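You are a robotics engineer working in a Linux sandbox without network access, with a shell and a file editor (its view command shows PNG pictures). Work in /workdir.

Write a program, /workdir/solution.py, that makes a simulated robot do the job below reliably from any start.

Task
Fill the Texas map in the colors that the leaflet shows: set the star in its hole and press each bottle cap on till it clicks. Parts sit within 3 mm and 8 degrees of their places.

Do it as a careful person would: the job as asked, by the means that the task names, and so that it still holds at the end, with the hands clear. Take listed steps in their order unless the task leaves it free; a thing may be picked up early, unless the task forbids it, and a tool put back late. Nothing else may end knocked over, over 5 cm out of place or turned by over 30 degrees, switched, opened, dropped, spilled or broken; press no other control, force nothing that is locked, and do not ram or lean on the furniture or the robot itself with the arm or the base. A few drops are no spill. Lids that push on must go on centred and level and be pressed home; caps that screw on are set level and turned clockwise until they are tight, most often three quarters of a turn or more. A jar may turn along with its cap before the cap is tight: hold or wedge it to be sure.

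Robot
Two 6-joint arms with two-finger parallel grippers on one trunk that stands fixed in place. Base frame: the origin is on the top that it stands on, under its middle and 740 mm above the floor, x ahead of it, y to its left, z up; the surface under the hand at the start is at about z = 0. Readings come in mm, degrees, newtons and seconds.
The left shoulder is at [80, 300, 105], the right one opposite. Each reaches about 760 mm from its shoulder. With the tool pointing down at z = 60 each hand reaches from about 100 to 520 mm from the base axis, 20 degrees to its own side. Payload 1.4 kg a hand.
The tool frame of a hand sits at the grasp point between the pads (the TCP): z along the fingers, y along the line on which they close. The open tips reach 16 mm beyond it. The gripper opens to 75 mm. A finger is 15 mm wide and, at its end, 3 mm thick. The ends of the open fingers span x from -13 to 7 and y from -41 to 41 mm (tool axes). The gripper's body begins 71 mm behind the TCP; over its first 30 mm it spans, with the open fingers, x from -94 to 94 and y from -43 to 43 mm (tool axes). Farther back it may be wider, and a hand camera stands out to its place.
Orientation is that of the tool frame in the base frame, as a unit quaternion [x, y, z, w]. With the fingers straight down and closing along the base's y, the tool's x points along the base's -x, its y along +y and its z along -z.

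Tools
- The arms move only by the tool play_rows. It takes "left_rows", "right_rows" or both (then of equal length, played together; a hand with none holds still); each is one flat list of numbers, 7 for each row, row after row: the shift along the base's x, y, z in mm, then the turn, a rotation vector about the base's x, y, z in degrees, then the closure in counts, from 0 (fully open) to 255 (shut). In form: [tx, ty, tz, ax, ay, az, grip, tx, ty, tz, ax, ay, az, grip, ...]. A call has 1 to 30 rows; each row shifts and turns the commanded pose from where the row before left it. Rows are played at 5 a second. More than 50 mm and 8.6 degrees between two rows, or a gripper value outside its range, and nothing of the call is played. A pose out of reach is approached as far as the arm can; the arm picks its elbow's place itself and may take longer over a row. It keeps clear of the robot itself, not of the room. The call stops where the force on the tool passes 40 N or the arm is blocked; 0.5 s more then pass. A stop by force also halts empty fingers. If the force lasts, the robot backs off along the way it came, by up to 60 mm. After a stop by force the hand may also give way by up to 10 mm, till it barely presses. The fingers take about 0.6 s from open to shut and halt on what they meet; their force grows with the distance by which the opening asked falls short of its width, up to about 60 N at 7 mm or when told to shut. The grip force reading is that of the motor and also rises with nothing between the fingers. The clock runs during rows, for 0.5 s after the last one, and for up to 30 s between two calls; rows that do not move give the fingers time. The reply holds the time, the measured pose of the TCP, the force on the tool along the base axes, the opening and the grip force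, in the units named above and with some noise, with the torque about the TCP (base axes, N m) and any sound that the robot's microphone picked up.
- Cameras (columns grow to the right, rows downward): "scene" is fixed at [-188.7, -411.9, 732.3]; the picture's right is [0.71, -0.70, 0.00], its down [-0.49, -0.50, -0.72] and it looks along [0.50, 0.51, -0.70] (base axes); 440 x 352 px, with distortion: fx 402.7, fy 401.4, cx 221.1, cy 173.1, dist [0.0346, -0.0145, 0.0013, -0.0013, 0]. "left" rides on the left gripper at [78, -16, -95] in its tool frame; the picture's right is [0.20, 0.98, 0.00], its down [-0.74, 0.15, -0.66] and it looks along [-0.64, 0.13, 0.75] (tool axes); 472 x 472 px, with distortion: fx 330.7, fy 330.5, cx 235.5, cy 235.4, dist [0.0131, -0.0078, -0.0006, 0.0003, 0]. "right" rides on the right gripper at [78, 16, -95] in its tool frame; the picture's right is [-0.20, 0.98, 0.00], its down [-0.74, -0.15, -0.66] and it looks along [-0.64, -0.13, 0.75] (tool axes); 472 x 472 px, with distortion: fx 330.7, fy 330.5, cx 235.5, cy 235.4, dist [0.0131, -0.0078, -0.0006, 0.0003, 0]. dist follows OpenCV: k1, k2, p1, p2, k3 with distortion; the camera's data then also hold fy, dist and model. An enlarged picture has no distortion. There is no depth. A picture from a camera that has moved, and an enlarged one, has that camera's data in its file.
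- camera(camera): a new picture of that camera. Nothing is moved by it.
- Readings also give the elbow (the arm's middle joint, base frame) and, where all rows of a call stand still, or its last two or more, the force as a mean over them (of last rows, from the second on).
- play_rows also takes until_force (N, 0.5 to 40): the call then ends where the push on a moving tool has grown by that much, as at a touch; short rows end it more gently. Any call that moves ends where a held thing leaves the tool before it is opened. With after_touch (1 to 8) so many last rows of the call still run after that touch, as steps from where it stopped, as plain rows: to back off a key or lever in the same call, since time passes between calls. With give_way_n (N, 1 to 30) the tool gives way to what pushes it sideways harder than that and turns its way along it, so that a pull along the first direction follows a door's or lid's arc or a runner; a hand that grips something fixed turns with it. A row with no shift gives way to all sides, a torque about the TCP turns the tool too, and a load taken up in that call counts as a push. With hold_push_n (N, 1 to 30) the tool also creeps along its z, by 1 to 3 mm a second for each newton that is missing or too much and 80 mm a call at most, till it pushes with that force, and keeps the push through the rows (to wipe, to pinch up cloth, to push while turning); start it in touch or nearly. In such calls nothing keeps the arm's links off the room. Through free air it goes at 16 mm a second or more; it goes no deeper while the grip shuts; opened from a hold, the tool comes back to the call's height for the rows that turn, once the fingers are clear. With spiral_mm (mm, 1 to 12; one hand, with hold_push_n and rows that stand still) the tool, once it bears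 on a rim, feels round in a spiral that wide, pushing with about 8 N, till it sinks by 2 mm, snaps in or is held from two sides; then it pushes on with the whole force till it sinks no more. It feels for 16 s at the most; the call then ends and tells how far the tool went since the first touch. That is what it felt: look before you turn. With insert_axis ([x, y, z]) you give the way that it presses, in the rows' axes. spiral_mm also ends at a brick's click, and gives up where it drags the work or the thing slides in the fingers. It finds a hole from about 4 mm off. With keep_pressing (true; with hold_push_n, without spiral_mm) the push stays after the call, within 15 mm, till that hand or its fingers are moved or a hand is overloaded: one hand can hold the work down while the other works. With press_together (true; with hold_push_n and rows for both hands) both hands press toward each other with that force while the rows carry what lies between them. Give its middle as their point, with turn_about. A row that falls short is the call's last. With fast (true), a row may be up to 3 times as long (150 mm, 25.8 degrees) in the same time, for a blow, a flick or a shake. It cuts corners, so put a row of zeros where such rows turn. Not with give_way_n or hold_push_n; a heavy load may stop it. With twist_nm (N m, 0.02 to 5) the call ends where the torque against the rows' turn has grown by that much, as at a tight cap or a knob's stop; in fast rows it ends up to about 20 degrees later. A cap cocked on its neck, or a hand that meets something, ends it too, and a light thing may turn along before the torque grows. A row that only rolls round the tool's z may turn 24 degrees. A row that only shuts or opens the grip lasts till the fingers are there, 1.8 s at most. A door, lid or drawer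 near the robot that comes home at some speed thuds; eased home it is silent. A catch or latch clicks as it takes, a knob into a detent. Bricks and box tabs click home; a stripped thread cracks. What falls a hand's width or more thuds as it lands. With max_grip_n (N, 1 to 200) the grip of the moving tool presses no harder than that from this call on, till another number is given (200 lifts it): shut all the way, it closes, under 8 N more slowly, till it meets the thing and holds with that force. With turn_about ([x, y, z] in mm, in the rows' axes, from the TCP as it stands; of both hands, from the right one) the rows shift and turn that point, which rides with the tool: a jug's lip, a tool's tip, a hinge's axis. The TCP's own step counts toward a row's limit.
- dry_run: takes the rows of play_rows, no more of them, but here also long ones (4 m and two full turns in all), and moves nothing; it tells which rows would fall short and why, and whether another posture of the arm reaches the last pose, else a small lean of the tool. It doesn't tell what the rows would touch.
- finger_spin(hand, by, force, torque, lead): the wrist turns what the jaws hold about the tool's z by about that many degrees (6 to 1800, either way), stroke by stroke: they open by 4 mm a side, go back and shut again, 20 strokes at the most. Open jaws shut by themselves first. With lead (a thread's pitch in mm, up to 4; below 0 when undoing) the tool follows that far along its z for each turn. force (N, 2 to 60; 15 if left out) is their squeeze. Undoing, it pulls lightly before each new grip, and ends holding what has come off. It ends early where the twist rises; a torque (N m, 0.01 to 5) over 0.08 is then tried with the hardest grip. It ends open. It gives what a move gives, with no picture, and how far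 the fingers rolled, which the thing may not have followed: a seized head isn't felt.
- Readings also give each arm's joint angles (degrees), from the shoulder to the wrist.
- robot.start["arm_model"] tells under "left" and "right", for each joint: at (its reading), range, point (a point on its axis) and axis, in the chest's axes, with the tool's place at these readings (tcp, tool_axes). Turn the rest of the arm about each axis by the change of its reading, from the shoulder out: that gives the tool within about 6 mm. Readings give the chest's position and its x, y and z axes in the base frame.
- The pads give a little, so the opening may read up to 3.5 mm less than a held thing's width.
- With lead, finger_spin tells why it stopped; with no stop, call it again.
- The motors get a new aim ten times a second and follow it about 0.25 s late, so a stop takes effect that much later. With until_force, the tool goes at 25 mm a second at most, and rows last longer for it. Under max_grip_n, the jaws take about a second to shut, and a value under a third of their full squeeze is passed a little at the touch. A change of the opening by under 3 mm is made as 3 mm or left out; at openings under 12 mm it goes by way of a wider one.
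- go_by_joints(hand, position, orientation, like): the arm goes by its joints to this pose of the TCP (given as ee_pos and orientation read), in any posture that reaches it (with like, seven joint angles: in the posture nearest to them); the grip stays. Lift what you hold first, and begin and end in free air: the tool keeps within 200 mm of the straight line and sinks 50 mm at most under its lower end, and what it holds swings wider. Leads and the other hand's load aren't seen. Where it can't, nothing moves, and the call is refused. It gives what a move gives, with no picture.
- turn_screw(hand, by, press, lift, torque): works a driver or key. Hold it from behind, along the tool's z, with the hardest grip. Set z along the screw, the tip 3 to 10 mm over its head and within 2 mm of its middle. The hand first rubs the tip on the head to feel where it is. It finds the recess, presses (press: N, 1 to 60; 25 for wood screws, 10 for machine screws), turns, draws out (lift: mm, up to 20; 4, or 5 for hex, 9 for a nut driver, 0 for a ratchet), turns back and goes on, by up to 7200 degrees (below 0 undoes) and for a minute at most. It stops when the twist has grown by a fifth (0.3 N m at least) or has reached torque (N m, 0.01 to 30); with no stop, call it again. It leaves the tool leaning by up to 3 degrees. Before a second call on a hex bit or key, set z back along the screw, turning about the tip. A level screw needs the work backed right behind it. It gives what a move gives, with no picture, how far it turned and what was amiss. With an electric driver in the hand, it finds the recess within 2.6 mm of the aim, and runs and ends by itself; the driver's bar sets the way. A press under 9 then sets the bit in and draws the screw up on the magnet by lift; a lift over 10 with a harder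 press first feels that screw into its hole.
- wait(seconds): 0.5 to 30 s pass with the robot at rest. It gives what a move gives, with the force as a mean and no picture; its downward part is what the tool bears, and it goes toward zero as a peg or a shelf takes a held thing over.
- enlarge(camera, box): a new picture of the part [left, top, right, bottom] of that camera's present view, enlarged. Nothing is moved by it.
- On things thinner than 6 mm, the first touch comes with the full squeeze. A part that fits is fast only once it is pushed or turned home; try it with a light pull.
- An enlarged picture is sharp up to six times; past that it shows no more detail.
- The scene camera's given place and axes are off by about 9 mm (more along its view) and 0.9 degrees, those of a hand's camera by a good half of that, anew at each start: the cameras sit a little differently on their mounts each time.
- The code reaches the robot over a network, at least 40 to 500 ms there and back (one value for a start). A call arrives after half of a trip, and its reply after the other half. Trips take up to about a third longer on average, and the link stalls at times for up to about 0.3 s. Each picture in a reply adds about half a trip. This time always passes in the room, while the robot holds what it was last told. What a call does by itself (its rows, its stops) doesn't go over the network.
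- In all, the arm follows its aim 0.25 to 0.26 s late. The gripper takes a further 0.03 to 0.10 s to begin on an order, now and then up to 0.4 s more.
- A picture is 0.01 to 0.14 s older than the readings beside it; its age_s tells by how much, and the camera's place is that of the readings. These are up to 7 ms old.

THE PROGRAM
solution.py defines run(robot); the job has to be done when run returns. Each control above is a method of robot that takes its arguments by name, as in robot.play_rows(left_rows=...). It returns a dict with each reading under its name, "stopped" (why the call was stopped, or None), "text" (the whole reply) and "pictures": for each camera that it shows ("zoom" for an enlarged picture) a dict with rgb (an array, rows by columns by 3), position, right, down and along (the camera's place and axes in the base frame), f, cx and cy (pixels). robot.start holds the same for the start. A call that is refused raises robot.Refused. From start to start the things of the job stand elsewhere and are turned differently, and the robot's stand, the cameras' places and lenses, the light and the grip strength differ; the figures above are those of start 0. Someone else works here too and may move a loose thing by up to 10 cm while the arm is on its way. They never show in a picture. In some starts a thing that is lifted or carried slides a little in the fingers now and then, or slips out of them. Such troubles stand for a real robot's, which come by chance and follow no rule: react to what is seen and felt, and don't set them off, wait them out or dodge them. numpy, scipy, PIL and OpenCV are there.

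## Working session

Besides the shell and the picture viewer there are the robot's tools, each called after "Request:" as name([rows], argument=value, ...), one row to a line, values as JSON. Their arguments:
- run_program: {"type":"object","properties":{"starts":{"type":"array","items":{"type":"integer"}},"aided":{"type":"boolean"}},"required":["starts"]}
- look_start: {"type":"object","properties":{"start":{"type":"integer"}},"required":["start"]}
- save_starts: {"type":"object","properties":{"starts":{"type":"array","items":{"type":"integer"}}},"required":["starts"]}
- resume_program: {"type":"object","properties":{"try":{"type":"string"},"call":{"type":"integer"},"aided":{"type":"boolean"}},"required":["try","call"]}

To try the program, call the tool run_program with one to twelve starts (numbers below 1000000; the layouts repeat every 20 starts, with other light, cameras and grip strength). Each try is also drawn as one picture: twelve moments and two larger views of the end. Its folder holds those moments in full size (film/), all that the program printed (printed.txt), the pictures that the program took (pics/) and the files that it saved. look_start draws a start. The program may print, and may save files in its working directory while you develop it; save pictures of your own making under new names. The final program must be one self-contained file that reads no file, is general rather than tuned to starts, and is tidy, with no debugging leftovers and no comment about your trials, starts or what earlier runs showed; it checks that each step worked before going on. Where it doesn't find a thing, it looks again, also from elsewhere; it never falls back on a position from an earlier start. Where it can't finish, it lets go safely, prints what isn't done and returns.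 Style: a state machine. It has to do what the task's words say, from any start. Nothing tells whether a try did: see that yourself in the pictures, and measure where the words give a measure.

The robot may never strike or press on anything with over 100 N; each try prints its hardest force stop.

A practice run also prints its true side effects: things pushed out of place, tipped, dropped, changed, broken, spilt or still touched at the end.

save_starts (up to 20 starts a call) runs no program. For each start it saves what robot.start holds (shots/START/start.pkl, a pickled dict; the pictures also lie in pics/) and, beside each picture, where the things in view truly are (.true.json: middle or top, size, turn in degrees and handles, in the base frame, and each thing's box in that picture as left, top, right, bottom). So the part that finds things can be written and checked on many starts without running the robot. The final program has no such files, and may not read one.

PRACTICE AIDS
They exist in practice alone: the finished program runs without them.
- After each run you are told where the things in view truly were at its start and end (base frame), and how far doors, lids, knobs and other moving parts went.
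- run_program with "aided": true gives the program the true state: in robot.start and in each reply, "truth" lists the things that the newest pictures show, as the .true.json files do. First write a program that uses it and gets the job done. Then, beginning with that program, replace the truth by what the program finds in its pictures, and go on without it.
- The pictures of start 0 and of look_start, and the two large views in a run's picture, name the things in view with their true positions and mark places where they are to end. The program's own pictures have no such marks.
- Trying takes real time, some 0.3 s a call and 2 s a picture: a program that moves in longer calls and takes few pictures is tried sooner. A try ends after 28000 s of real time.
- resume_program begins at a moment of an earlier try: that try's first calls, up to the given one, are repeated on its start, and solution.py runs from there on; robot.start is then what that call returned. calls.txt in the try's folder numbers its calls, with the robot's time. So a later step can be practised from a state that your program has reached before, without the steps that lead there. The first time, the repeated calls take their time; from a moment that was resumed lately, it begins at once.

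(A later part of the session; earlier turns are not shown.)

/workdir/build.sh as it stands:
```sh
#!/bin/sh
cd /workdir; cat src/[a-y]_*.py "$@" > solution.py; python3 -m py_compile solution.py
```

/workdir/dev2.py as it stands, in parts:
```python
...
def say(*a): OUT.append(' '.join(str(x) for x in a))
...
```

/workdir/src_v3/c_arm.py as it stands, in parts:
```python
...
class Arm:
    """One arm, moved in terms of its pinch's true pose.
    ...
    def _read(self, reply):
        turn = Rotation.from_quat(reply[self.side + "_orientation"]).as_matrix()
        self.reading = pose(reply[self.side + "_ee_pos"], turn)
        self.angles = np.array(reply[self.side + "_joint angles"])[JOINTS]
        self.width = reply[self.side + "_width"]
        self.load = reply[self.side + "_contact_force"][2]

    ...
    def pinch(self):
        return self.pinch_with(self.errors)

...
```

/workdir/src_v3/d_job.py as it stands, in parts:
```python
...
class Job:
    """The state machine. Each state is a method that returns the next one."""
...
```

```bash
cd /workdir && grep -l "held thing left" runs/*/printed.txt runs/*/trace.txt; grep -B8 -A25 "held thing left" runs/020_start1/trace.txt | cut -c1-220 | head -90
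```

```text
runs/014_start2/printed.txt
runs/020_start1/printed.txt
runs/020_start1/trace.txt
approach #25 t=45 cpu=4 r 0 [ 260.  -442.   100.2] lean 5 roll 1 load -1.6 w 75.0
   [8] zoom star 1 0.81 86 [ 402.3 -254.5    7.8] tilt 25.3 hand [ 4.6 -1.7 47.1] -24.9 w 54.9
close_in #28 t=49 cpu=4 r 0 [ 407.4 -250.8   54.7] lean -0 roll -12 load -1.3 w 54.9
   [9] zoom star 1 0.82 84 [ 402.9 -254.     7.4] tilt 25.4 hand [ 5.7 -3.1 15.5] -25.1 w 54.9
   [10] zoom star 1 0.76 78 [ 403.2 -254.4    7. ] tilt 25.4 hand [ 5.3 -3.8 11.7] -25.0 w 54.9
grasp #32 t=53 cpu=4 r 0 [ 408.9 -250.5   18.5] lean -0 roll -12 load 0.6 w 54.9
carry #33 t=55 cpu=4 r 0 [ 408.4 -250.2   17.9] lean -0 roll -12 load 1.9 w 36.3
       truth lone star [ 413. -250.   61.] tilt 25
     #35 stopped in row 6 (right hand): the held thing left the tool; the commanded pose is now the measured one
       truth lone star [ 420. -226.   16.] tilt 160
>> setback in carry: stopped in row 6 (right hand): the held thing left the tool; the commanded pose is now the measured one
recover #35 t=60 cpu=4 r 0 [ 376.2 -138.    63.5] lean 14 roll 3 load 0.0 w 10.2
take_stock #36 t=61 cpu=4 r 0 [ 375.7 -137.4   63.8] lean 14 roll 3 load -0.4 w 22.0
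   [11] wide star 30 0.89 89 [ 412.7 -228.9    7.2] tilt 19.7 hand [ 64.1 -81.   75.7] -5.7 w 73.8
   [11] wide white 10 1.00 103 [430.   37.2 -10. ] tilt 7.5 hand [-179.    28.    93.8] -7.7 w 73.8
choose #39 t=64 cpu=4 r 0 [ 370.6 -134.5   82.9] lean 0 roll 34 load -0.7 w 73.8
approach #39 t=64 cpu=4 r 0 [ 370.6 -134.5   82.9] lean 0 roll 34 load -0.7 w 73.8
   [12] zoom star 1 0.85 91 [ 412.1 -229.7    5.4] tilt 20.2 hand [ 5.2 -8.  49.4] -20.2 w 55.8
close_in #42 t=70 cpu=5 r 0 [ 416.3 -225.8   55.3] lean 1 roll -8 load 0.2 w 55.8
   [13] zoom star 1 0.85 89 [ 412.3 -230.1    4.7] tilt 20.2 hand [ 3.5 -3.4 15.1] -20.0 w 55.8
   [14] zoom star 1 0.86 89 [ 412.3 -229.6    4.5] tilt 20.2 hand [ 4.1 -3.3 12. ] -19.9 w 55.8
grasp #46 t=74 cpu=5 r 0 [ 416.2 -227.3   16.8] lean 0 roll -9 load 1.8 w 55.8
carry #47 t=76 cpu=5 r 0 [ 416.8 -227.1   16.8] lean 1 roll -9 load 4.1 w 36.0
       truth lone star [ 421. -225.   63.] tilt 160
       truth lone star [333. -68.  59.] tilt 179
align #49 t=81 cpu=5 r 0 [329.  -66.6  62.8] lean 20 roll 12 load 0.9 w 36.0
   [15] map 0.91 269 [ 0.3  0.9  0.1  0.2  0.  -0.2] foot [ 1.6 -2.5 49.9] load 0.9
   [16] zoom star 1 0.84 66 [331.6 -68.9  49.3] tilt 0.7 hand [ 4.3 -3.3 12.8] -20.3 w 36.0
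       misfit [  2.2   1.  -30.1   0.3  -0.7   0.8]
   [17] map 0.91 249 [ 0.2  0.2 -0.1 -0.1 -0.1 -0.1] foot [-0.3  1.3 29.2] load -0.5
   [18] zoom star 1 0.85 68 [335.6 -67.   28.5] tilt 1.5 hand [ 3.5 -3.4 13.7] -19.1 w 36.0
       misfit [-1.9 -1.  -9.4 -1.4  0.6 -0.3]
   [19] map 0.93 250 [-1.3  1.4 -0.2 -0.  -0.   0.1] foot [ 0.9  0.9 28.3] load -0.9
   [20] zoom star 1 0.85 68 [333.1 -68.4  28.5] tilt 0.5 hand [ 4.  -3.3 13.1] -19.4 w 36.0
       misfit [-0.5  1.4 -9.5  0.2 -0.5  0.3]
   [21] map 0.92 244 [-0.2  0.5  0.2  0.  -0.1 -0. ] foot [-0.4 -0.5 28.1] load -3.4
--
choose #329 t=418 cpu=79 r 1 [449.1 -33.9  78.8] lean 20 roll -1 load -1.9 w 73.8
approach #329 t=418 cpu=79 r 1 [449.1 -33.9  78.8] lean 20 roll -1 load -1.9 w 73.8
   [137] zoom blue 1 1.00 99 [459.8 -13.5  33.3] tilt 0.7 hand [ 8.8  1.9 33.3] -15.0 w 45.6
close_in #332 t=423 cpu=80 r 1 [461.1 -14.8  67.7] lean 14 roll 1 load 2.2 w 45.6
   [138] zoom blue 1 1.00 101 [459.5 -13.6  31.8] tilt 0.2 hand [ 0.8 -0.4  1.8] -14.1 w 45.6
   [139] zoom blue 1 1.00 101 [460.1 -15.2  31.2] tilt 0.0 hand [ 2.4 -1.2  0.9] -14.9 w 45.6
grasp #337 t=430 cpu=136 r 1 [461.1 -13.   32.7] lean 15 roll 0 load 0.6 w 45.6
carry #338 t=463 cpu=136 r 1 [461.7 -13.1  33.1] lean 15 roll 0 load -0.1 w 29.8
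     #339 stopped in row 4 (right hand): the held thing left the tool; the commanded pose is now the measured one
>> setback in carry: stopped in row 4 (right hand): the held thing left the tool; the commanded pose is now the measured one
recover #339 t=465 cpu=136 r 1 [461.6 -13.9  57.1] lean 15 roll 0 load -3.0 w 0.0
take_stock #340 t=467 cpu=136 r 1 [461.3 -13.6  56.9] lean 15 roll 0 load 1.1 w 12.1
   [140] wide blue 10 1.00 101 [458.9 -14.2  33.7] tilt 0.7 hand [-4.3 -5.9 48.8] -20.1 w 74.1
choose #343 t=470 cpu=136 r 1 [438.8 -21.3  78.2] lean 20 roll -1 load 1.8 w 74.1
approach #343 t=470 cpu=136 r 1 [438.8 -21.3  78.2] lean 20 roll -1 load 1.8 w 74.1
   [141] zoom blue 1 1.00 100 [460.9 -15.2  32.5] tilt 0.7 hand [11.1 -2.3 33.7] -15.4 w 46.2
close_in #346 t=475 cpu=136 r 1 [461.5 -12.2  68. ] lean 15 roll 0 load -3.6 w 46.2
   [142] zoom blue 1 1.00 101 [460.6 -14.3  32.5] tilt 0.1 hand [-0.2  0.1  2.3] -14.2 w 46.2
   [143] zoom blue 1 1.00 101 [461.5 -13.2  33.4] tilt 0.8 hand [-0.   0.2  0.2] -14.5 w 46.2
   [144] zoom blue 1 1.00 101 [460.  -13.2  31.9] tilt 0.4 hand [2.6 0.4 1.2] -14.9 w 46.2
   [145] zoom blue 1 1.00 101 [460.6 -14.   32.4] tilt 0.4 hand [ 1.5 -0.4 -0.1] -14.7 w 46.2
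grasp #359 t=492 cpu=136 r 1 [461.5 -12.8  32.6] lean 15 roll 0 load -1.5 w 46.2
carry #360 t=495 cpu=136 r 1 [461.5 -12.5  33.2] lean 15 roll 0 load 0.1 w 29.8
       TRUTH MOVED texas map board [345. -42.  17. -90.] [344. -43.  29. -89.]
       truth blue crown cap [364.  -4.  48.] tilt 4
       truth blue crown cap [335.  54.  49.] tilt 4
       truth blue crown cap [320.   7.  46.] tilt 4
       TRUTH MOVED texas map board [344. -43.  29. -89.] [343. -41.  29. -89.]
align #362 t=498 cpu=136 r 1 [459.  -12.9  53.5] lean 15 roll 5 load -1.9 w 29.8
   [146] map NONE 0.12 11
>> setback in align: the map is not where it was
recover #363 t=498 cpu=137 r 1 [459.  -12.9  53.5] lean 15 roll 5 load -1.9 w 29.8
set_down #363 t=498 cpu=137 r 1 [459.  -12.9  53.5] lean 15 roll 5 load -1.9 w 29.8
     #364 heard: pop
       TRUTH MOVED texas map board [343. -41.  29. -89.] [ 119. -108.   17.  -73.]
```

```bash
cd /workdir && cat runs/014_start2/printed.txt | grep -n -B6 -A12 "held thing left" | cut -c1-200 | head -60; cat > dev_drop.py <<'E'
# ======== practice only: lets parts fall during the carry to exercise the recovery
DROPS=4
def prepare(job):
    rng=np.random.default_rng(int(abs(job.robot.start['pictures']['scene']['position'][0])*1000))
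    when=set(rng.choice(13,DROPS,replace=False));n=[0];armed=[False];seen=set()
    carry=Job.carry
    def c(self):
        if self.seat not in seen:
            seen.add(self.seat);armed[0]=(len(seen)-1) in when
        try: return carry(self)
        finally: armed[0]=False
    c.__name__='carry';Job.carry=c
    play=Arm.play
    def p(self,steps,**o):
        if armed[0] and len(steps)>2 and (rng.random()<.25 or np.abs(np.array(steps)[:,:2]).sum()>25):
            armed[0]=False;k=int(rng.integers(1,len(steps)))
            op=float(np.clip((76-self.width-9)/.3,0,255))
            rows=[float(v) for i,s in enumerate((list(steps)+[np.zeros(6)]*2)[:k+2]) for v in (*s,255. if i<k-1 else op)]
            self._read(self.robot.play_rows(**{self.side+'_rows':rows}))
            say('  DROP row',k,'of',len(steps),self.pinch[:3,3])
            play(self,[np.zeros(6)]*2)
            return 'emulated: the held thing left the tool'
        return play(self,steps,**o)
    Arm.play=p
E
./build.sh dev2.py dev_drop.py
```

```text
1-set: star 1 of 13
2-set: blue 2 of 13
3-set: blue 3 of 13
4:setback in align: stopped in row 3 (left hand): the held thing left the tool; the commanded pose is now the measured one
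5:setback in carry: stopped in row 5 (left hand): the held thing left the tool; the commanded pose is now the measured one
6:setback in align: stopped in row 8 (left hand): the held thing left the tool; the commanded pose is now the measured one
7-setback in approach: the cap is not where it was
8-setback in approach: the cap is not where it was
9-setback in press_cap: the cap did not go over its peg
10-setback in grasp: no cap in the fingers
11-setback in grasp: no cap in the fingers
12-setback in grasp: no cap in the fingers
13-set: blue 4 of 13
```

Request:
run_program(starts=[20,23,26,29,32,35], aided=true)

```text
start 20: the program ran to its end; ended at 779 s after 520 calls; force stops 0; side effects: none; picture: runs/024_start20/film.png
truly, at the start (base frame, mm): texas map board middle [359.0, 4.0, 17.0], turned -87.0 degrees; lone star middle [419.0, -307.0, 16.0], turned -42.0 degrees; red crown cap middle [270.0, 335.0, 20.0], turned -90.0 degrees; blue crown cap middle [270.0, 283.0, 20.0], turned -90.0 degrees; white crown cap middle [270.0, 231.0, 20.0], turned -90.0 degrees; blue crown cap middle [322.0, 335.0, 20.0], turned -90.0 degrees; white crown cap middle [322.0, 283.0, 20.0], turned -90.0 degrees; blue crown cap middle [322.0, 231.0, 20.0], turned -90.0 degrees; red crown cap middle [374.0, 283.0, 20.0], turned -90.0 degrees; white crown cap middle [270.0, -201.0, 20.0], turned -90.0 degrees; blue crown cap middle [270.0, -253.0, 20.0], turned -90.0 degrees; red crown cap middle [270.0, -305.0, 20.0], turned -90.0 degrees; blue crown cap middle [322.0, -253.0, 20.0], turned -90.0 degrees; white crown cap middle [322.0, -305.0, 20.0], turned -90.0 degrees; green crown cap middle [374.0, 335.0, 20.0], turned -90.0 degrees; left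 peg board middle [322.0, 283.0, 10.0], turned -90.0 degrees
truly, at the end (base frame, mm): texas map board middle [359.0, 4.0, 17.0], turned -87.0 degrees; lone star middle [352.0, -18.0, 29.0], turned -15.0 degrees; red crown cap middle [291.0, -34.0, 34.0], turned -155.0 degrees; blue crown cap middle [473.0, 45.0, 34.0], turned -106.0 degrees; white crown cap middle [413.0, -8.0, 34.0], turned -106.0 degrees; blue crown cap middle [347.0, 101.0, 34.0], turned -142.0 degrees; white crown cap middle [411.0, -56.0, 34.0], turned -141.0 degrees; blue crown cap middle [337.0, 218.0, 20.0], turned -94.0 degrees; red crown cap middle [245.0, -50.0, 34.0], turned -154.0 degrees; white crown cap middle [413.0, -104.0, 34.0], turned -84.0 degrees; blue crown cap middle [379.0, 44.0, 34.0], turned -57.0 degrees; red crown cap middle [327.0, -77.0, 35.0], turned -109.0 degrees; blue crown cap middle [363.0, -164.0, 10.0], turned 25.0 degrees; white crown cap middle [365.0, -117.0, 34.0], turned -58.0 degrees; left peg board middle [322.0, 283.0, 10.0], turned -90.0 degrees; right peg board middle [322.0, -253.0, 10.0], turned -90.0 degrees
set: star 1 of 13
setback in carry: emulated: the held thing left the tool
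set: blue 2 of 13
setback in carry: emulated: the held thing left the tool
setback in approach: there is no grip for the cap
setback in approach: there is no grip for the cap
setback in approach: there is no grip for the cap
setback in approach: there is no grip for the cap
setback in approach: there is no grip for the cap
set: blue 3 of 13
setback in carry: emulated: the held thing left the tool
set: blue 4 of 13
setback in approach: there is no grip for the cap
setback in approach: there is no grip for the cap
setback in approach: there is no grip for the cap
setback in approach: there is no grip for the cap
setback in approach: there is no grip for the cap
set: white 5 of 13
set: white 6 of 13
set: white 7 of 13
set: white 8 of 13
set: red 9 of 13
set: red 10 of 13
setback in carry: emulated: the held thing left the tool
set: red 11 of 13
not done: not set: ['blue', 'blue'] and not heard to click: []

start 23: the program ran to its end; ended at 647 s after 558 calls; force stops 0; side effects: none; picture: runs/024_start23/film.png
truly, at the start (base frame, mm): texas map board middle [250.0, -20.0, 17.0], turned -90.0 degrees; red crown cap middle [170.0, 285.0, 20.0], turned -90.0 degrees; blue crown cap middle [170.0, 233.0, 20.0], turned -90.0 degrees; white crown cap middle [170.0, 181.0, 20.0], turned -90.0 degrees; blue crown cap middle [222.0, 285.0, 20.0], turned -90.0 degrees; white crown cap middle [222.0, 233.0, 20.0], turned -90.0 degrees; blue crown cap middle [222.0, 181.0, 20.0], turned -90.0 degrees; red crown cap middle [274.0, 233.0, 20.0], turned -90.0 degrees; white crown cap middle [170.0, -251.0, 20.0], turned -90.0 degrees; blue crown cap middle [170.0, -303.0, 20.0], turned -90.0 degrees; red crown cap middle [170.0, -355.0, 20.0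], turned -90.0 degrees; blue crown cap middle [222.0, -303.0, 20.0], turned -90.0 degrees; white crown cap middle [222.0, -355.0, 20.0], turned -90.0 degrees; green crown cap middle [274.0, 285.0, 20.0], turned -90.0 degrees; green crown cap middle [222.0, -251.0, 20.0], turned -90.0 degrees; right peg board middle [222.0, -303.0, 10.0], turned -90.0 degrees
truly, at the end (base frame, mm): texas map board middle [250.0, -21.0, 17.0], turned -90.0 degrees; lone star middle [240.0, -44.0, 29.0], turned 54.0 degrees; red crown cap middle [180.0, -55.0, 34.0], turned 121.0 degrees; blue crown cap middle [366.0, 14.0, 34.0], turned -132.0 degrees; white crown cap middle [304.0, -36.0, 34.0], turned -117.0 degrees; blue crown cap middle [244.0, 77.0, 34.0], turned -166.0 degrees; white crown cap middle [299.0, -84.0, 34.0], turned -145.0 degrees; blue crown cap middle [319.0, 14.0, 34.0], turned -106.0 degrees; red crown cap middle [134.0, -68.0, 34.0], turned -155.0 degrees; white crown cap middle [298.0, -131.0, 34.0], turned -46.0 degrees; blue crown cap middle [273.0, 18.0, 34.0], turned -1.0 degrees; blue crown cap middle [228.0, 29.0, 34.0], turned -12.0 degrees; white crown cap middle [250.0, -142.0, 34.0], turned -21.0 degrees; green crown cap middle [274.0, 285.0, 20.0], turned -90.0 degrees; right peg board middle [222.0, -303.0, 10.0], turned -90.0 degrees; left peg board middle [222.0, 233.0, 10.0], turned -90.0 degrees
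set: star 1 of 13
setback in carry: emulated: the held thing left the tool
set: blue 2 of 13
setback in carry: emulated: the held thing left the tool
set: blue 3 of 13
setback in carry: emulated: the held thing left the tool
set: blue 4 of 13
set: blue 5 of 13
set: blue 6 of 13
setback in approach: the cap is not where it was
set: white 7 of 13
set: white 8 of 13
set: white 9 of 13
set: white 10 of 13
set: red 11 of 13
set: red 12 of 13
setback in carry: emulated: the held thing left the tool
setback in approach: the cap is not where it was
setback in approach: the cap is not where it was
setback in approach: the cap is not where it was
setback in close_in: something is in the way of the fingers
setback in close_in: something is in the way of the fingers
not done: not set: ['red'] and not heard to click: []

start 26: the program ran to its end; ended at 642 s after 593 calls; force stops 0; side effects: none; picture: runs/024_start26/film.png
truly, at the start (base frame, mm): texas map board middle [305.0, -13.0, 17.0], turned 91.0 degrees; lone star middle [340.0, -354.0, 22.0], turned -138.0 degrees; red crown cap middle [220.0, 285.0, 20.0], turned -90.0 degrees; blue crown cap middle [220.0, 233.0, 20.0], turned -90.0 degrees; white crown cap middle [220.0, 181.0, 20.0], turned -90.0 degrees; blue crown cap middle [272.0, 285.0, 20.0], turned -90.0 degrees; white crown cap middle [272.0, 233.0, 20.0], turned -90.0 degrees; blue crown cap middle [272.0, 181.0, 20.0], turned -90.0 degrees; red crown cap middle [324.0, 233.0, 20.0], turned -90.0 degrees; white crown cap middle [220.0, -251.0, 20.0], turned -90.0 degrees; blue crown cap middle [220.0, -303.0, 20.0], turned -90.0 degrees; red crown cap middle [220.0, -355.0, 20.0], turned -90.0 degrees; blue crown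 cap middle [272.0, -303.0, 20.0], turned -90.0 degrees; white crown cap middle [272.0, -355.0, 20.0], turned -90.0 degrees; green crown cap middle [324.0, 285.0, 20.0], turned -90.0 degrees; green crown cap middle [272.0, -251.0, 20.0], turned -90.0 degrees
truly, at the end (base frame, mm): texas map board middle [305.0, -13.0, 17.0], turned 91.0 degrees; lone star middle [315.0, 9.0, 29.0], turned -125.0 degrees; red crown cap middle [421.0, 35.0, 34.0], turned -74.0 degrees; blue crown cap middle [220.0, 233.0, 20.0], turned -90.0 degrees; white crown cap middle [255.0, 96.0, 34.0], turned -99.0 degrees; blue crown cap middle [272.0, 285.0, 20.0], turned -90.0 degrees; white crown cap middle [304.0, 107.0, 34.0], turned -108.0 degrees; blue crown cap middle [272.0, 181.0, 20.0], turned -90.0 degrees; red crown cap middle [353.0, 181.0, 15.0], turned -101.0 degrees; white crown cap middle [252.0, 0.0, 34.0], turned -37.0 degrees; blue crown cap middle [352.0, -148.0, 3.0], turned 98.0 degrees; red crown cap middle [375.0, 22.0, 34.0], turned 0.0 degrees; blue crown cap middle [272.0, -302.0, 20.0], turned -89.0 degrees; white crown cap middle [256.0, 48.0, 34.0], turned -13.0 degrees; green crown cap middle [324.0, 285.0, 20.0], turned -90.0 degrees; right peg board middle [272.0, -303.0, 10.0], turned -90.0 degrees
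setback in carry: emulated: the held thing left the tool
set: star 1 of 13
setback in carry: emulated: the held thing left the tool
setback in approach: there is no grip for the cap
setback in approach: there is no grip for the cap
setback in approach: there is no grip for the cap
setback in approach: there is no grip for the cap
setback in approach: there is no grip for the cap
setback in approach: there is no grip for the cap
setback in approach: there is no grip for the cap
setback in approach: there is no grip for the cap
setback in approach: there is no grip for the cap
setback in approach: there is no grip for the cap
setback in approach: there is no grip for the cap
setback in approach: there is no grip for the cap
setback in approach: there is no grip for the cap
setback in approach: there is no grip for the cap
setback in approach: there is no grip for the cap
setback in approach: there is no grip for the cap
setback in approach: there is no grip for the cap
setback in approach: there is no grip for the cap
setback in approach: there is no grip for the cap
setback in approach: there is no grip for the cap
setback in approach: there is no grip for the cap
setback in approach: there is no grip for the cap
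setback in approach: there is no grip for the cap
setback in carry: emulated: the held thing left the tool
setback in approach: there is no grip for the cap
setback in approach: there is no grip for the cap
setback in approach: there is no grip for the cap
setback in approach: there is no grip for the cap
setback in approach: there is no grip for the cap
set: white 2 of 13
set: white 3 of 13
set: white 4 of 13
set: white 5 of 13
setback in carry: emulated: the held thing left the tool
setback in approach: the cap is not where it was
setback in close_in: something is in the way of the fingers
set: red 6 of 13
setback in close_in: something is in the way of the fingers
setback in close_in: something is in the way of the fingers
setback in close_in: something is in the way of the fingers
setback in close_in: something is in the way of the fingers
setback in close_in: something is in the way of the fingers
setback in close_in: something is in the way of the fingers
set: red 7 of 13
not done: not set: ['blue', 'blue', 'blue', 'blue', 'blue', 'red'] and not heard to click: []

start 29: the program ran to its end; ended at 885 s after 705 calls; force stops 0; side effects: none; picture: runs/024_start29/film.png
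truly, at the start (base frame, mm): texas map board middle [345.0, 13.0, 17.0], turned -90.0 degrees; lone star middle [383.0, -196.0, 22.0], turned 12.0 degrees; red crown cap middle [279.0, 337.0, 20.0], turned -99.0 degrees; blue crown cap middle [271.0, 286.0, 20.0], turned -99.0 degrees; white crown cap middle [263.0, 234.0, 20.0], turned -99.0 degrees; blue crown cap middle [330.0, 329.0, 20.0], turned -99.0 degrees; white crown cap middle [323.0, 278.0, 20.0], turned -99.0 degrees; blue crown cap middle [315.0, 226.0, 20.0], turned -99.0 degrees; red crown cap middle [374.0, 270.0, 20.0], turned -99.0 degrees; white crown cap middle [270.0, -201.0, 20.0], turned -90.0 degrees; blue crown cap middle [270.0, -253.0, 20.0], turned -90.0 degrees; red crown cap middle [270.0, -305.0, 20.0], turned -90.0 degrees; blue crown cap middle [322.0, -253.0, 20.0], turned -90.0 degrees; white crown cap middle [322.0, -305.0, 20.0], turned -90.0 degrees; green crown cap middle [382.0, 321.0, 20.0], turned -99.0 degrees; left peg board middle [323.0, 278.0, 10.0], turned -99.0 degrees
truly, at the end (base frame, mm): texas map board middle [345.0, 13.0, 17.0], turned -90.0 degrees; lone star middle [336.0, -9.0, 29.0], turned 54.0 degrees; red crown cap middle [275.0, -21.0, 34.0], turned -168.0 degrees; blue crown cap middle [461.0, 49.0, 34.0], turned -106.0 degrees; white crown cap middle [399.0, -1.0, 34.0], turned -119.0 degrees; blue crown cap middle [339.0, 111.0, 34.0], turned -130.0 degrees; white crown cap middle [394.0, -49.0, 34.0], turned -142.0 degrees; blue crown cap middle [413.0, 49.0, 34.0], turned -121.0 degrees; red crown cap middle [296.0, 25.0, 29.0], turned -141.0 degrees; white crown cap middle [394.0, -97.0, 34.0], turned -86.0 degrees; blue crown cap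 middle [367.0, 52.0, 34.0], turned -49.0 degrees; red crown cap middle [309.0, -66.0, 34.0], turned -49.0 degrees; blue crown cap middle [323.0, 63.0, 34.0], turned -5.0 degrees; white crown cap middle [345.0, -108.0, 34.0], turned -61.0 degrees; right peg board middle [322.0, -253.0, 10.0], turned -90.0 degrees; left peg board middle [323.0, 278.0, 10.0], turned -99.0 degrees
set: star 1 of 13
set: blue 2 of 13
setback in carry: emulated: the held thing left the tool
set: blue 3 of 13
set: blue 4 of 13
set: blue 5 of 13
set: blue 6 of 13
set: white 7 of 13
set: white 8 of 13
set: white 9 of 13
set: white 10 of 13
setback in carry: emulated: the held thing left the tool
set: red 11 of 13
setback in carry: emulated: the held thing left the tool
set: red 12 of 13
setback in carry: emulated: the held thing left the tool
setback in close_in: something is in the way of the fingers
setback in close_in: something is in the way of the fingers
setback in close_in: something is in the way of the fingers
setback in close_in: something is in the way of the fingers
setback in close_in: something is in the way of the fingers
not done: not set: ['red'] and not heard to click: []

start 32: the program ran to its end; ended at 624 s after 545 calls; force stops 0; side effects: none; picture: runs/024_start32/film.png
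truly, at the start (base frame, mm): texas map board middle [362.0, 23.0, 17.0], turned -92.0 degrees; lone star middle [388.0, -288.0, 22.0], turned 123.0 degrees; red crown cap middle [270.0, 335.0, 20.0], turned -90.0 degrees; blue crown cap middle [270.0, 283.0, 20.0], turned -90.0 degrees; white crown cap middle [270.0, 231.0, 20.0], turned -90.0 degrees; blue crown cap middle [322.0, 335.0, 20.0], turned -90.0 degrees; white crown cap middle [322.0, 283.0, 20.0], turned -90.0 degrees; blue crown cap middle [322.0, 231.0, 20.0], turned -90.0 degrees; red crown cap middle [374.0, 283.0, 20.0], turned -90.0 degrees; white crown cap middle [270.0, -201.0, 20.0], turned -90.0 degrees; blue crown cap middle [270.0, -253.0, 20.0], turned -90.0 degrees; red crown cap middle [270.0, -305.0, 20.0], turned -90.0 degrees; blue crown cap middle [322.0, -253.0, 20.0], turned -90.0 degrees; white crown cap middle [322.0, -305.0, 20.0], turned -90.0 degrees; green crown cap middle [374.0, 335.0, 20.0], turned -90.0 degrees; left peg board middle [322.0, 283.0, 10.0], turned -90.0 degrees
truly, at the end (base frame, mm): texas map board middle [361.0, 25.0, 17.0], turned -92.0 degrees; lone star middle [349.0, 0.0, 29.0], turned 124.0 degrees; red crown cap middle [290.0, -7.0, 34.0], turned -157.0 degrees; blue crown cap middle [424.0, 132.0, 3.0], turned 117.0 degrees; white crown cap middle [414.0, 9.0, 34.0], turned -106.0 degrees; blue crown cap middle [330.0, 326.0, 20.0], turned -90.0 degrees; white crown cap middle [407.0, -39.0, 34.0], turned -134.0 degrees; blue crown cap middle [341.0, 76.0, 34.0], turned -123.0 degrees; red crown cap middle [243.0, -18.0, 34.0], turned -146.0 degrees; white crown cap middle [406.0, -87.0, 34.0], turned -88.0 degrees; blue crown cap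 middle [384.0, 63.0, 34.0], turned -50.0 degrees; red crown cap middle [322.0, -53.0, 34.0], turned -50.0 degrees; blue crown cap middle [478.0, 56.0, 34.0], turned -90.0 degrees; white crown cap middle [357.0, -96.0, 34.0], turned -50.0 degrees; green crown cap middle [374.0, 335.0, 20.0], turned -90.0 degrees; right peg board middle [322.0, -253.0, 10.0], turned -90.0 degrees
setback in carry: emulated: the held thing left the tool
set: star 1 of 13
set: blue 2 of 13
setback in carry: emulated: the held thing left the tool
setback in close_in: the cap has moved
set: blue 3 of 13
setback in carry: emulated: the held thing left the tool
setback in approach: there is no grip for the cap
setback in approach: there is no grip for the cap
setback in approach: there is no grip for the cap
setback in approach: there is no grip for the cap
setback in approach: there is no grip for the cap
set: blue 4 of 13
setback in carry: emulated: the held thing left the tool
setback in approach: there is no grip for the cap
setback in approach: there is no grip for the cap
setback in approach: there is no grip for the cap
setback in approach: there is no grip for the cap
setback in approach: there is no grip for the cap
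set: white 5 of 13
set: white 6 of 13
set: white 7 of 13
set: white 8 of 13
set: red 9 of 13
set: red 10 of 13
set: red 11 of 13
not done: not set: ['blue', 'blue'] and not heard to click: []

start 35: the program ran to its end; ended at 655 s after 519 calls; force stops 0; side effects: none; picture: runs/024_start35/film.png
truly, at the start (base frame, mm): texas map board middle [359.0, 22.0, 17.0], turned -95.0 degrees; lone star middle [387.0, -303.0, 22.0], turned -177.0 degrees; red crown cap middle [266.0, 341.0, 20.0], turned -89.0 degrees; blue crown cap middle [267.0, 289.0, 20.0], turned -89.0 degrees; white crown cap middle [269.0, 237.0, 20.0], turned -89.0 degrees; blue crown cap middle [318.0, 342.0, 20.0], turned -89.0 degrees; white crown cap middle [319.0, 290.0, 20.0], turned -89.0 degrees; blue crown cap middle [321.0, 238.0, 20.0], turned -89.0 degrees; red crown cap middle [371.0, 292.0, 20.0], turned -89.0 degrees; white crown cap middle [270.0, -201.0, 20.0], turned -90.0 degrees; blue crown cap middle [270.0, -253.0, 20.0], turned -90.0 degrees; red crown cap middle [270.0, -305.0, 20.0], turned -90.0 degrees; blue crown cap middle [322.0, -253.0, 20.0], turned -90.0 degrees; white crown cap middle [322.0, -305.0, 20.0], turned -90.0 degrees; green crown cap middle [370.0, 344.0, 20.0], turned -89.0 degrees; left peg board middle [319.0, 290.0, 10.0], turned -89.0 degrees
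truly, at the end (base frame, mm): texas map board middle [359.0, 22.0, 17.0], turned -95.0 degrees; lone star middle [351.0, -1.0, 29.0], turned -95.0 degrees; red crown cap middle [239.0, -15.0, 34.0], turned -158.0 degrees; blue crown cap middle [430.0, 52.0, 34.0], turned -124.0 degrees; white crown cap middle [411.0, 4.0, 34.0], turned -111.0 degrees; blue crown cap middle [477.0, 48.0, 34.0], turned -130.0 degrees; white crown cap middle [402.0, -44.0, 34.0], turned -138.0 degrees; blue crown cap middle [361.0, 121.0, 34.0], turned -112.0 degrees; red crown cap middle [286.0, -6.0, 34.0], turned -147.0 degrees; white crown cap middle [308.0, -141.0, 3.0], turned -168.0 degrees; blue crown cap middle [384.0, 60.0, 34.0], turned -51.0 degrees; red crown cap middle [316.0, -53.0, 34.0], turned -40.0 degrees; blue crown cap middle [341.0, 74.0, 34.0], turned -50.0 degrees; white crown cap middle [398.0, -91.0, 34.0], turned -112.0 degrees; green crown cap middle [370.0, 344.0, 20.0], turned -89.0 degrees; right peg board middle [322.0, -253.0, 10.0], turned -90.0 degrees
set: star 1 of 13
setback in carry: emulated: the held thing left the tool
set: blue 2 of 13
set: blue 3 of 13
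set: blue 4 of 13
setback in carry: emulated: the held thing left the tool
set: blue 5 of 13
set: blue 6 of 13
set: white 7 of 13
set: white 8 of 13
setback in carry: emulated: the held thing left the tool
setback in approach: there is no grip for the cap
set: white 9 of 13
setback in approach: there is no grip for the cap
setback in approach: there is no grip for the cap
setback in approach: there is no grip for the cap
setback in approach: there is no grip for the cap
setback in approach: there is no grip for the cap
setback in approach: there is no grip for the cap
set: red 10 of 13
set: red 11 of 13
set: red 12 of 13
not done: not set: ['white'] and not heard to click: []
```

```bash
cd /workdir && for s in 20 23 26 29 32 35; do echo "== $s"; grep -A6 "DROP" runs/024_start$s/trace.txt | grep -v "^--\|recover\|take_stock\|setback\|choose\|approach" | cut -c1-150; done
```

```text
== 20
  DROP row 2 of 5 [ 258.4 -253.7   53.2]
   [43] wide blue 10 0.97 91 [ 256.7 -254.5   17. ] tilt 2.8 hand [ 1.  -0.6 68. ] -3.0 w 74.4
   [43] wide blue 10 1.00 99 [ 309.2 -255.3   15.5] tilt 1.6 hand [-49.9 -13.2  69.6] -1.7 w 74.4
   [43] wide white 10 0.98 94 [ 257.6 -203.    15.9] tilt 1.9 hand [-11.4  49.3  69.5] -2.0 w 74.4
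  DROP row 9 of 21 [ 359.9 -100.9   56.2]
   [59] wide blue 10 1.00 79 [ 356.9 -164.5   13.4] tilt 146.5 hand [ 59.8 -19.8  70.1] 30.9 w 73.8
   [59] wide white 10 NONE [ 386.3 -184.6   20. ]
  DROP row 2 of 10 [379.2 156.8  54.5]
   [91] zoom blue 1 0.99 93 [321.3 334.8  15.4] tilt 1.4 hand [ 1.6  3.7 40.8] -3.1 w 46.0
  DROP row 5 of 11 [ 325.  -162.1   56.1]
   [192] wide blue 10 0.92 97 [ 357.2 -168.7    9.5] tilt 151.5 hand [-26.3 -20.8  74.7] 6.7 w 73.8
   [192] wide red 10 1.00 82 [ 307.2 -239.5   19.9] tilt 15.5 hand [ 50.9 -60.1  63.9] -10.9 w 73.8
== 23
  DROP row 4 of 5 [ 182.5 -303.5   54. ]
   [31] wide blue 10 0.96 89 [ 181.3 -303.6   17.7] tilt 2.0 hand [-6.8  1.  74.5] -1.7 w 73.8
   [31] wide blue 10 1.00 90 [ 231.9 -301.9   17.4] tilt 3.0 hand [-46.5  32.4  74.5] -2.6 w 73.8
   [31] wide white 10 0.95 100 [ 179.1 -251.6   16. ] tilt 3.4 hand [25.8 41.5 76.3] 2.9 w 73.8
  DROP row 2 of 5 [ 234.2 -301.4   54.5]
   [48] wide blue 10 1.00 98 [ 233.7 -302.1   17.5] tilt 1.7 hand [-5.6  0.5 73.9] -11.9 w 74.2
   [48] wide white 10 1.00 100 [ 235.  -353.9   18.6] tilt 0.8 hand [-36.4 -40.9  78.2] -10.8 w 74.2
   [48] wide red 10 1.00 100 [ 183.5 -356.    18.3] tilt 1.2 hand [  3.8 -72.5  71.1] -11.3 w 74.2
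  DROP row 1 of 13 [220.5 190.3  54.6]
   [67] wide white 10 0.99 99 [ 285.2 -140.    -5.3] tilt 7.7 hand [   8.  -116.4   96.5] -0.5 w 73.8
   [67] wide white 10 1.00 103 [367.3  57.9  -9.1] tilt 7.8 hand [-204.9  -93.   100.4] -7.3 w 73.8
   [68] wide blue 10 0.94 87 [162.5 236.6  19.5] tilt 4.7 hand [-0.3 -2.3 66.2] -4.5 w 73.9
  DROP row 11 of 16 [ 239.  -140.5   56.4]
   [197] wide red 10 0.99 85 [ 242.2 -190.4    0.7] tilt 1.3 hand [ 24.5 -38.2  89.7] -1.0 w 74.4
== 26
  DROP row 1 of 16 [ 357.4 -291.8   64.2]
   [10] wide star 30 0.97 108 [ 328.1 -358.8   10.5] tilt 1.7 hand [ 22.8 -61.   72.5] -0.1 w 73.6
  DROP row 10 of 12 [325.1 -65.8  56.2]
   [31] wide blue 10 1.00 95 [ 346.5 -153.     5.3] tilt 3.8 hand [ 31.2 -74.4  78.9] -2.8 w 73.9
  DROP row 2 of 5 [ 263.8 -307.1   56.8]
   [104] zoom blue 1 1.00 105 [ 345.3 -153.6    6.9] tilt 179.6 hand [ 1.2  4.8 47.4] 0.3 w 45.4
  DROP row 4 of 10 [399.3 105.   56.6]
   [170] wide red 10 0.83 86 [558.6  55.   10.3] tilt 32.6 hand [-163.    39.9  105.4] -21.4 w 73.9
== 29
  DROP row 3 of 14 [ 347.5 -149.7   57. ]
   [62] wide blue 10 1.00 101 [ 316.8 -209.7   18. ] tilt 31.0 hand [ 50.8 -42.8  68.6] -15.7 w 74.4
  DROP row 1 of 5 [ 251.4 -310.3   44.5]
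   [169] wide red 10 1.00 93 [ 250.6 -310.4   19.3] tilt 2.1 hand [-2.4 -4.1 67.5] -2.3 w 74.4
  DROP row 2 of 5 [277.  333.   54.9]
   [184] wide red 10 1.00 95 [274.9 335.   19.8] tilt 5.4 hand [ 7.2  0.4 61.9] -5.5 w 74.1
   [184] wide red 10 1.00 64 [366.5 266.2  18. ] tilt 2.8 hand [-72.8 -81.6  64.2] -2.7 w 74.1
  DROP row 12 of 15 [218.6 -37.6  59.5]
   [199] wide red 10 0.97 98 [286.4  20.6  28.5] tilt 1.4 hand [-88.5 -33.5  59.9] -0.9 w 74.1
== 32
  DROP row 7 of 13 [376.1 -71.2  64.3]
   [12] wide star 30 0.90 99 [ 397.3 -143.7   -0.3] tilt 1.2 hand [ 25.6 -74.4  90.2] -9.3 w 73.9
  DROP row 8 of 14 [362.5 -14.6  53.9]
   [58] wide star 30 NONE [300.4  80.6  20. ]
   [58] wide blue 10 1.00 101 [368.1 -95.1  30.6] tilt 19.3 hand [ 46.1 -65.5  54.7] -27.2 w 73.9
  DROP row 11 of 12 [425.9  53.1  56.8]
   [78] wide blue 10 1.00 97 [415.2 127.    7.2] tilt 6.2 hand [37.8 57.2 83. ] -14.8 w 73.6
  DROP row 2 of 10 [351.6 252.1  57. ]
   [112] zoom blue 1 1.00 105 [415.8 127.5   7.3] tilt 179.7 hand [-4.9  1.1 54.2] -0.2 w 46.1
== 35
  DROP row 2 of 5 [ 279.4 -249.    55.1]
   [30] wide blue 10 0.99 91 [ 277.  -250.9   15.6] tilt 3.0 hand [-10.   -1.6  71.8] -2.7 w 74.4
   [30] wide blue 10 1.00 99 [ 327.5 -249.3   16. ] tilt 3.6 hand [-59.6 -11.2  71.6] -3.1 w 74.4
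   [30] wide white 10 0.94 78 [ 273.8 -199.5   17.1] tilt 2.1 hand [-18.3  49.3  69.9] -2.4 w 74.4
  DROP row 2 of 5 [314.6 242.4  53.8]
   [78] wide star 30 NONE [312. 134.  20.]
   [78] wide star 30 NONE [340.6 151.1  20. ]
   [78] wide blue 10 1.00 47 [261.4 295.2  17.2] tilt 0.4 hand [62.9 39.8 70. ] -0.5 w 74.4
  DROP row 3 of 8 [ 366.1 -118.2   55.7]
   [136] wide white 10 1.00 46 [ 311.1 -136.1    9.4] tilt 0.6 hand [44.5  8.5 67.5] -9.5 w 73.9
```

```bash
cd /workdir && grep -c truth runs/024_start*/trace.txt; grep -A14 "DROP row 9" runs/024_start20/trace.txt | cut -c1-170; grep -c truth runs/023_start*/trace.txt
```

```text
runs/024_start20/trace.txt:40
runs/024_start23/trace.txt:39
runs/024_start26/trace.txt:26
runs/024_start29/trace.txt:41
runs/024_start32/trace.txt:44
runs/024_start35/trace.txt:39
  DROP row 9 of 21 [ 359.9 -100.9   56.2]
>> setback in carry: emulated: the held thing left the tool
recover #145 t=239 cpu=13 r 4 [ 359.1 -100.9   55.8] lean 0 roll 55 load 0.6 w 0.0
take_stock #147 t=242 cpu=13 r 4 [ 359.1 -101.    55.7] lean 0 roll 55 load -0.3 w 12.0
   [59] wide blue 10 1.00 79 [ 356.9 -164.5   13.4] tilt 146.5 hand [ 59.8 -19.8  70.1] 30.9 w 73.8
   [59] wide white 10 NONE [ 386.3 -184.6   20. ]
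choose #150 t=245 cpu=13 r 4 [ 360.2 -101.5   83.4] lean -0 roll 35 load -1.6 w 73.8
approach #150 t=245 cpu=13 r 4 [ 360.2 -101.5   83.4] lean -0 roll 35 load -1.6 w 73.8
   [60] zoom blue 1 1.00 105 [ 355.2 -163.6   13.4] tilt 145.8 hand [ 7.   6.4 43.3] 13.5 w 45.5
   [61] zoom blue 1 1.00 105 [ 355.  -163.4   13.4] tilt 145.9 hand [ 7.   4.7 44.4] 13.8 w 45.5
   [62] zoom blue 1 1.00 105 [ 354.9 -162.6   13.2] tilt 146.0 hand [ 7.3  3.9 44.4] 13.8 w 45.5
>> setback in approach: there is no grip for the cap
recover #157 t=255 cpu=13 r 4 [ 363.2 -163.4   57.5] lean 0 roll 0 load -0.2 w 45.5
take_stock #157 t=255 cpu=13 r 4 [ 363.2 -163.4   57.5] lean 0 roll 0 load -0.2 w 45.5
choose #157 t=255 cpu=13 r 4 [ 363.2 -163.4   57.5] lean 0 roll 0 load -0.2 w 45.5
runs/023_start10/trace.txt:40
runs/023_start13/trace.txt:40
runs/023_start15/trace.txt:40
runs/023_start16/trace.txt:40
runs/023_start18/trace.txt:40
runs/023_start3/trace.txt:40
runs/023_start5/trace.txt:40
runs/023_start7/trace.txt:40
```

```bash
cd /workdir && for s in 20 23 26 29 32 35; do echo "== $s"; grep "DROP\|truth" runs/024_start$s/trace.txt | grep -A2 DROP | grep -v "^--" | cut -c1-150; done; sed -n '/DROP row 11 of 16/,$p' runs/024_start23/trace.txt | cut -c1-160 | head -70
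```

```text
== 20
  DROP row 2 of 5 [ 258.4 -253.7   53.2]
       truth blue crown cap [ 268. -253.   59.] tilt 1
       truth blue crown cap [377.  44.  58.] tilt 1
  DROP row 9 of 21 [ 359.9 -100.9   56.2]
       truth blue crown cap [269. 283.  61.] tilt 1
       truth blue crown cap [473.  45.  58.] tilt 1
  DROP row 2 of 10 [379.2 156.8  54.5]
       truth blue crown cap [321. 336.  60.] tilt 3
       truth blue crown cap [348. 101.  59.] tilt 3
  DROP row 5 of 11 [ 325.  -162.1   56.1]
       truth red crown cap [ 317. -234.   56.] tilt 20
       truth red crown cap [326. -79.  60.] tilt 7
== 23
  DROP row 4 of 5 [ 182.5 -303.5   54. ]
       truth blue crown cap [ 171. -303.   58.] tilt 2
       truth blue crown cap [273.  21.  58.] tilt 1
  DROP row 2 of 5 [ 234.2 -301.4   54.5]
       truth blue crown cap [ 222. -303.   57.] tilt 1
       truth blue crown cap [227.  30.  57.] tilt 0
  DROP row 1 of 13 [220.5 190.3  54.6]
       truth blue crown cap [366.  15.  61.] tilt 1
       truth blue crown cap [366.  14.  34.] tilt 0
  DROP row 11 of 16 [ 239.  -140.5   56.4]
== 26
  DROP row 1 of 16 [ 357.4 -291.8   64.2]
       truth lone star [317.  10.  61.] tilt 0
       truth lone star [315.   9.  29.] tilt 0
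  DROP row 10 of 12 [325.1 -65.8  56.2]
  DROP row 2 of 5 [ 263.8 -307.1   56.8]
       truth white crown cap [ 272. -354.   57.] tilt 1
       truth white crown cap [258.  47.  59.] tilt 0
  DROP row 4 of 10 [399.3 105.   56.6]
       truth cap map leaflet [599. -78. 133.] tilt 0
       truth red crown cap [218. 285.  55.] tilt 0
== 29
  DROP row 3 of 14 [ 347.5 -149.7   57. ]
       truth blue crown cap [ 333. -207.   59.] tilt 31
       truth blue crown cap [321.  63.  60.] tilt 2
  DROP row 1 of 5 [ 251.4 -310.3   44.5]
       truth red crown cap [ 268. -304.   56.] tilt 1
       truth red crown cap [309. -65.  59.] tilt 1
  DROP row 2 of 5 [277.  333.   54.9]
       truth red crown cap [279. 337.  57.] tilt 2
       truth red crown cap [276. -21.  58.] tilt 3
  DROP row 12 of 15 [218.6 -37.6  59.5]
== 32
  DROP row 7 of 13 [376.1 -71.2  64.3]
       truth lone star [ 406. -144.   61.] tilt 1
       truth lone star [352.   0.  60.] tilt 2
  DROP row 8 of 14 [362.5 -14.6  53.9]
       truth blue crown cap [374. -90.  37.] tilt 19
       truth blue crown cap [479.  57.  58.] tilt 5
  DROP row 11 of 12 [425.9  53.1  56.8]
       truth blue crown cap [322. 232.  58.] tilt 2
       truth blue crown cap [341.  71.  59.] tilt 2
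  DROP row 2 of 10 [351.6 252.1  57. ]
       truth blue crown cap [328. 319.  25.] tilt 46
       truth blue crown cap [330. 326.  20.] tilt 21
== 35
  DROP row 2 of 5 [ 279.4 -249.    55.1]
       truth blue crown cap [ 272. -253.   60.] tilt 2
       truth blue crown cap [385.  58.  60.] tilt 3
  DROP row 2 of 5 [314.6 242.4  53.8]
       truth blue crown cap [266. 289.  60.] tilt 1
       truth blue crown cap [430.  52.  54.] tilt 1
  DROP row 3 of 8 [ 366.1 -118.2   55.7]
       truth white crown cap [ 322. -305.   58.] tilt 1
       truth white crown cap [396. -90.  61.] tilt 1
  DROP row 11 of 16 [ 239.  -140.5   56.4]
>> setback in carry: emulated: the held thing left the tool
recover #494 t=550 cpu=21 r 10 [ 239.  -140.5   56.5] lean 5 roll 0 load -0.7 w 0.0
take_stock #496 t=552 cpu=21 r 10 [ 239.1 -140.5   56.6] lean 5 roll 0 load -0.4 w 12.0
   [197] wide red 10 0.99 85 [ 242.2 -190.4    0.7] tilt 1.3 hand [ 24.5 -38.2  89.7] -1.0 w 74.4
choose #499 t=555 cpu=21 r 10 [ 235.1 -145.7   90.4] lean -0 roll 1 load -1.5 w 74.4
approach #499 t=555 cpu=21 r 10 [ 235.1 -145.7   90.4] lean -0 roll 1 load -1.5 w 74.4
   [198] zoom red 1 NONE [ 242.3 -190.4    3.7]
   [198] zoom red 11 NONE [ 242.3 -190.4    3.7]
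>> setback in approach: the cap is not where it was
recover #502 t=561 cpu=21 r 10 [ 242.5 -191.1   55.3] lean 4 roll -91 load 1.5 w 45.4
take_stock #502 t=561 cpu=21 r 10 [ 242.5 -191.1   55.3] lean 4 roll -91 load 1.5 w 45.4
   [199] wide white 10 1.00 101 [230.1 -71.3  -5.6] tilt 7.9 hand [-57.2 111.3  96.5] -7.1 w 74.4
   [199] wide red 10 1.00 91 [ 241.9 -190.1    0.6] tilt 1.6 hand [-6.1  3.3 90.9] -1.2 w 74.4
choose #505 t=566 cpu=21 r 10 [ 237.7 -195.6   91.6] lean 0 roll 1 load -0.3 w 74.4
approach #505 t=566 cpu=21 r 10 [ 237.7 -195.6   91.6] lean 0 roll 1 load -0.3 w 74.4
   [200] zoom red 1 NONE [ 242.  -190.1    3.6]
   [200] zoom red 11 NONE [ 242.  -190.1    3.6]
>> setback in approach: the cap is not where it was
recover #508 t=571 cpu=21 r 10 [ 242.  -189.4   56. ] lean 4 roll -91 load -0.1 w 45.4
take_stock #508 t=571 cpu=21 r 10 [ 242.  -189.4   56. ] lean 4 roll -91 load -0.1 w 45.4
   [201] wide white 10 0.98 98 [229.1 -71.9  -4.3] tilt 8.4 hand [-56.7 110.5  96.3] -6.8 w 74.4
   [201] wide red 10 1.00 89 [ 241.3 -189.9    0.7] tilt 1.9 hand [-6.1  3.1 91.6] -1.1 w 74.4
choose #511 t=576 cpu=22 r 10 [ 237.5 -195.5   92.3] lean 0 roll 1 load -1.5 w 74.4
approach #511 t=576 cpu=22 r 10 [ 237.5 -195.5   92.3] lean 0 roll 1 load -1.5 w 74.4
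   [202] zoom red 1 NONE [ 241.4 -189.9    3.7]
   [202] zoom red 11 NONE [ 241.4 -189.9    3.7]
>> setback in approach: the cap is not where it was
recover #514 t=582 cpu=22 r 10 [ 241.4 -190.    55.8] lean 3 roll -91 load 0.6 w 45.8
take_stock #514 t=582 cpu=22 r 10 [ 241.4 -190.    55.8] lean 3 roll -91 load 0.6 w 45.8
   [203] wide white 10 1.00 101 [229.6 -71.7  -4.7] tilt 8.3 hand [-56.1 110.6  96.7] -8.0 w 73.8
   [203] wide red 10 0.99 90 [ 241.2 -190.1    0.8] tilt 1.9 hand [-5.6  3.  91.3] -1.6 w 73.8
choose #517 t=587 cpu=22 r 10 [ 237.4 -195.4   92.1] lean 0 roll 0 load -1.0 w 73.8
approach #517 t=587 cpu=22 r 10 [ 237.4 -195.4   92.1] lean 0 roll 0 load -1.0 w 73.8
   [204] zoom red 1 1.00 95 [ 242.5 -190.8    1.5] tilt 0.7 hand [ 6.1 -2.6 53.3] -5.8 w 45.4
close_in #520 t=592 cpu=22 r 10 [ 241.7 -189.6   55.2] lean 5 roll 52 load 2.1 w 45.4
   [205] zoom red 1 0.99 99 [ 242.2 -190.     1. ] tilt 0.6 hand [ 0.4 -0.7  3.4] -5.4 w 45.4
>> setback in close_in: something is in the way of the fingers
recover #524 t=596 cpu=22 r 10 [ 241.8 -189.7    2.3] lean 5 roll 53 load 13.7 w 45.3
take_stock #525 t=598 cpu=22 r 10 [ 242.9 -190.    51.9] lean 5 roll 53 load -1.6 w 45.4
   [211] wide red 10 1.00 91 [ 241.1 -190.8    1.1] tilt 1.6 hand [ 18.8 110.7  91.2] -1.0 w 74.4
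choose #540 t=616 cpu=23 r 10 [ 196.1 -293.6   92.5] lean -0 roll -36 load 1.3 w 74.4
approach #540 t=616 cpu=23 r 10 [ 196.1 -293.6   92.5] lean -0 roll -36 load 1.3 w 74.4
   [212] zoom red 1 1.00 95 [ 242.2 -190.1    1.5] tilt 0.8 hand [ 2.8 -3.5 54.4] -4.4 w 45.8
close_in #543 t=622 cpu=23 r 10 [ 239.9 -190.8   56. ] lean 4 roll 52 load 0.9 w 45.8
   [213] zoom red 1 0.99 98 [ 242.7 -190.7    0.8] tilt 0.7 hand [ 1.2 -0.1  2.6] -5.7 w 45.8
>> setback in close_in: something is in the way of the fingers
recover #548 t=628 cpu=23 r 10 [ 242.4 -190.2    2.2] lean 5 roll 53 load 18.7 w 45.8
take_stock #549 t=630 cpu=23 r 10 [ 243.7 -189.6   51.3] lean 5 roll 53 load -2.0 w 45.8
choose #549 t=630 cpu=23 r 10 [ 243.7 -189.6   51.3] lean 5 roll 53 load -2.0 w 45.8
inspect #549 t=630 cpu=23 r 10 [ 243.7 -189.6   51.3] lean 5 roll 53 load -2.0 w 45.8
   [214] map 0.93 282 [ 0.2  0.8  1.  -0.1  0.1  0.3] foot  load 1.8
   [215] zoom red 1 1.00 91 [137.2 -68.8  33.1] tilt 0.7 hand [ 1.1  3.3 55.6] -0.9 w 73.8
finish #555 t=640 cpu=24 r 12 [140.7 -69.   88.6] lean 0 roll 1 load 1.8 w 73.8
>> not done: not set: ['red'] and not heard to click: []
```

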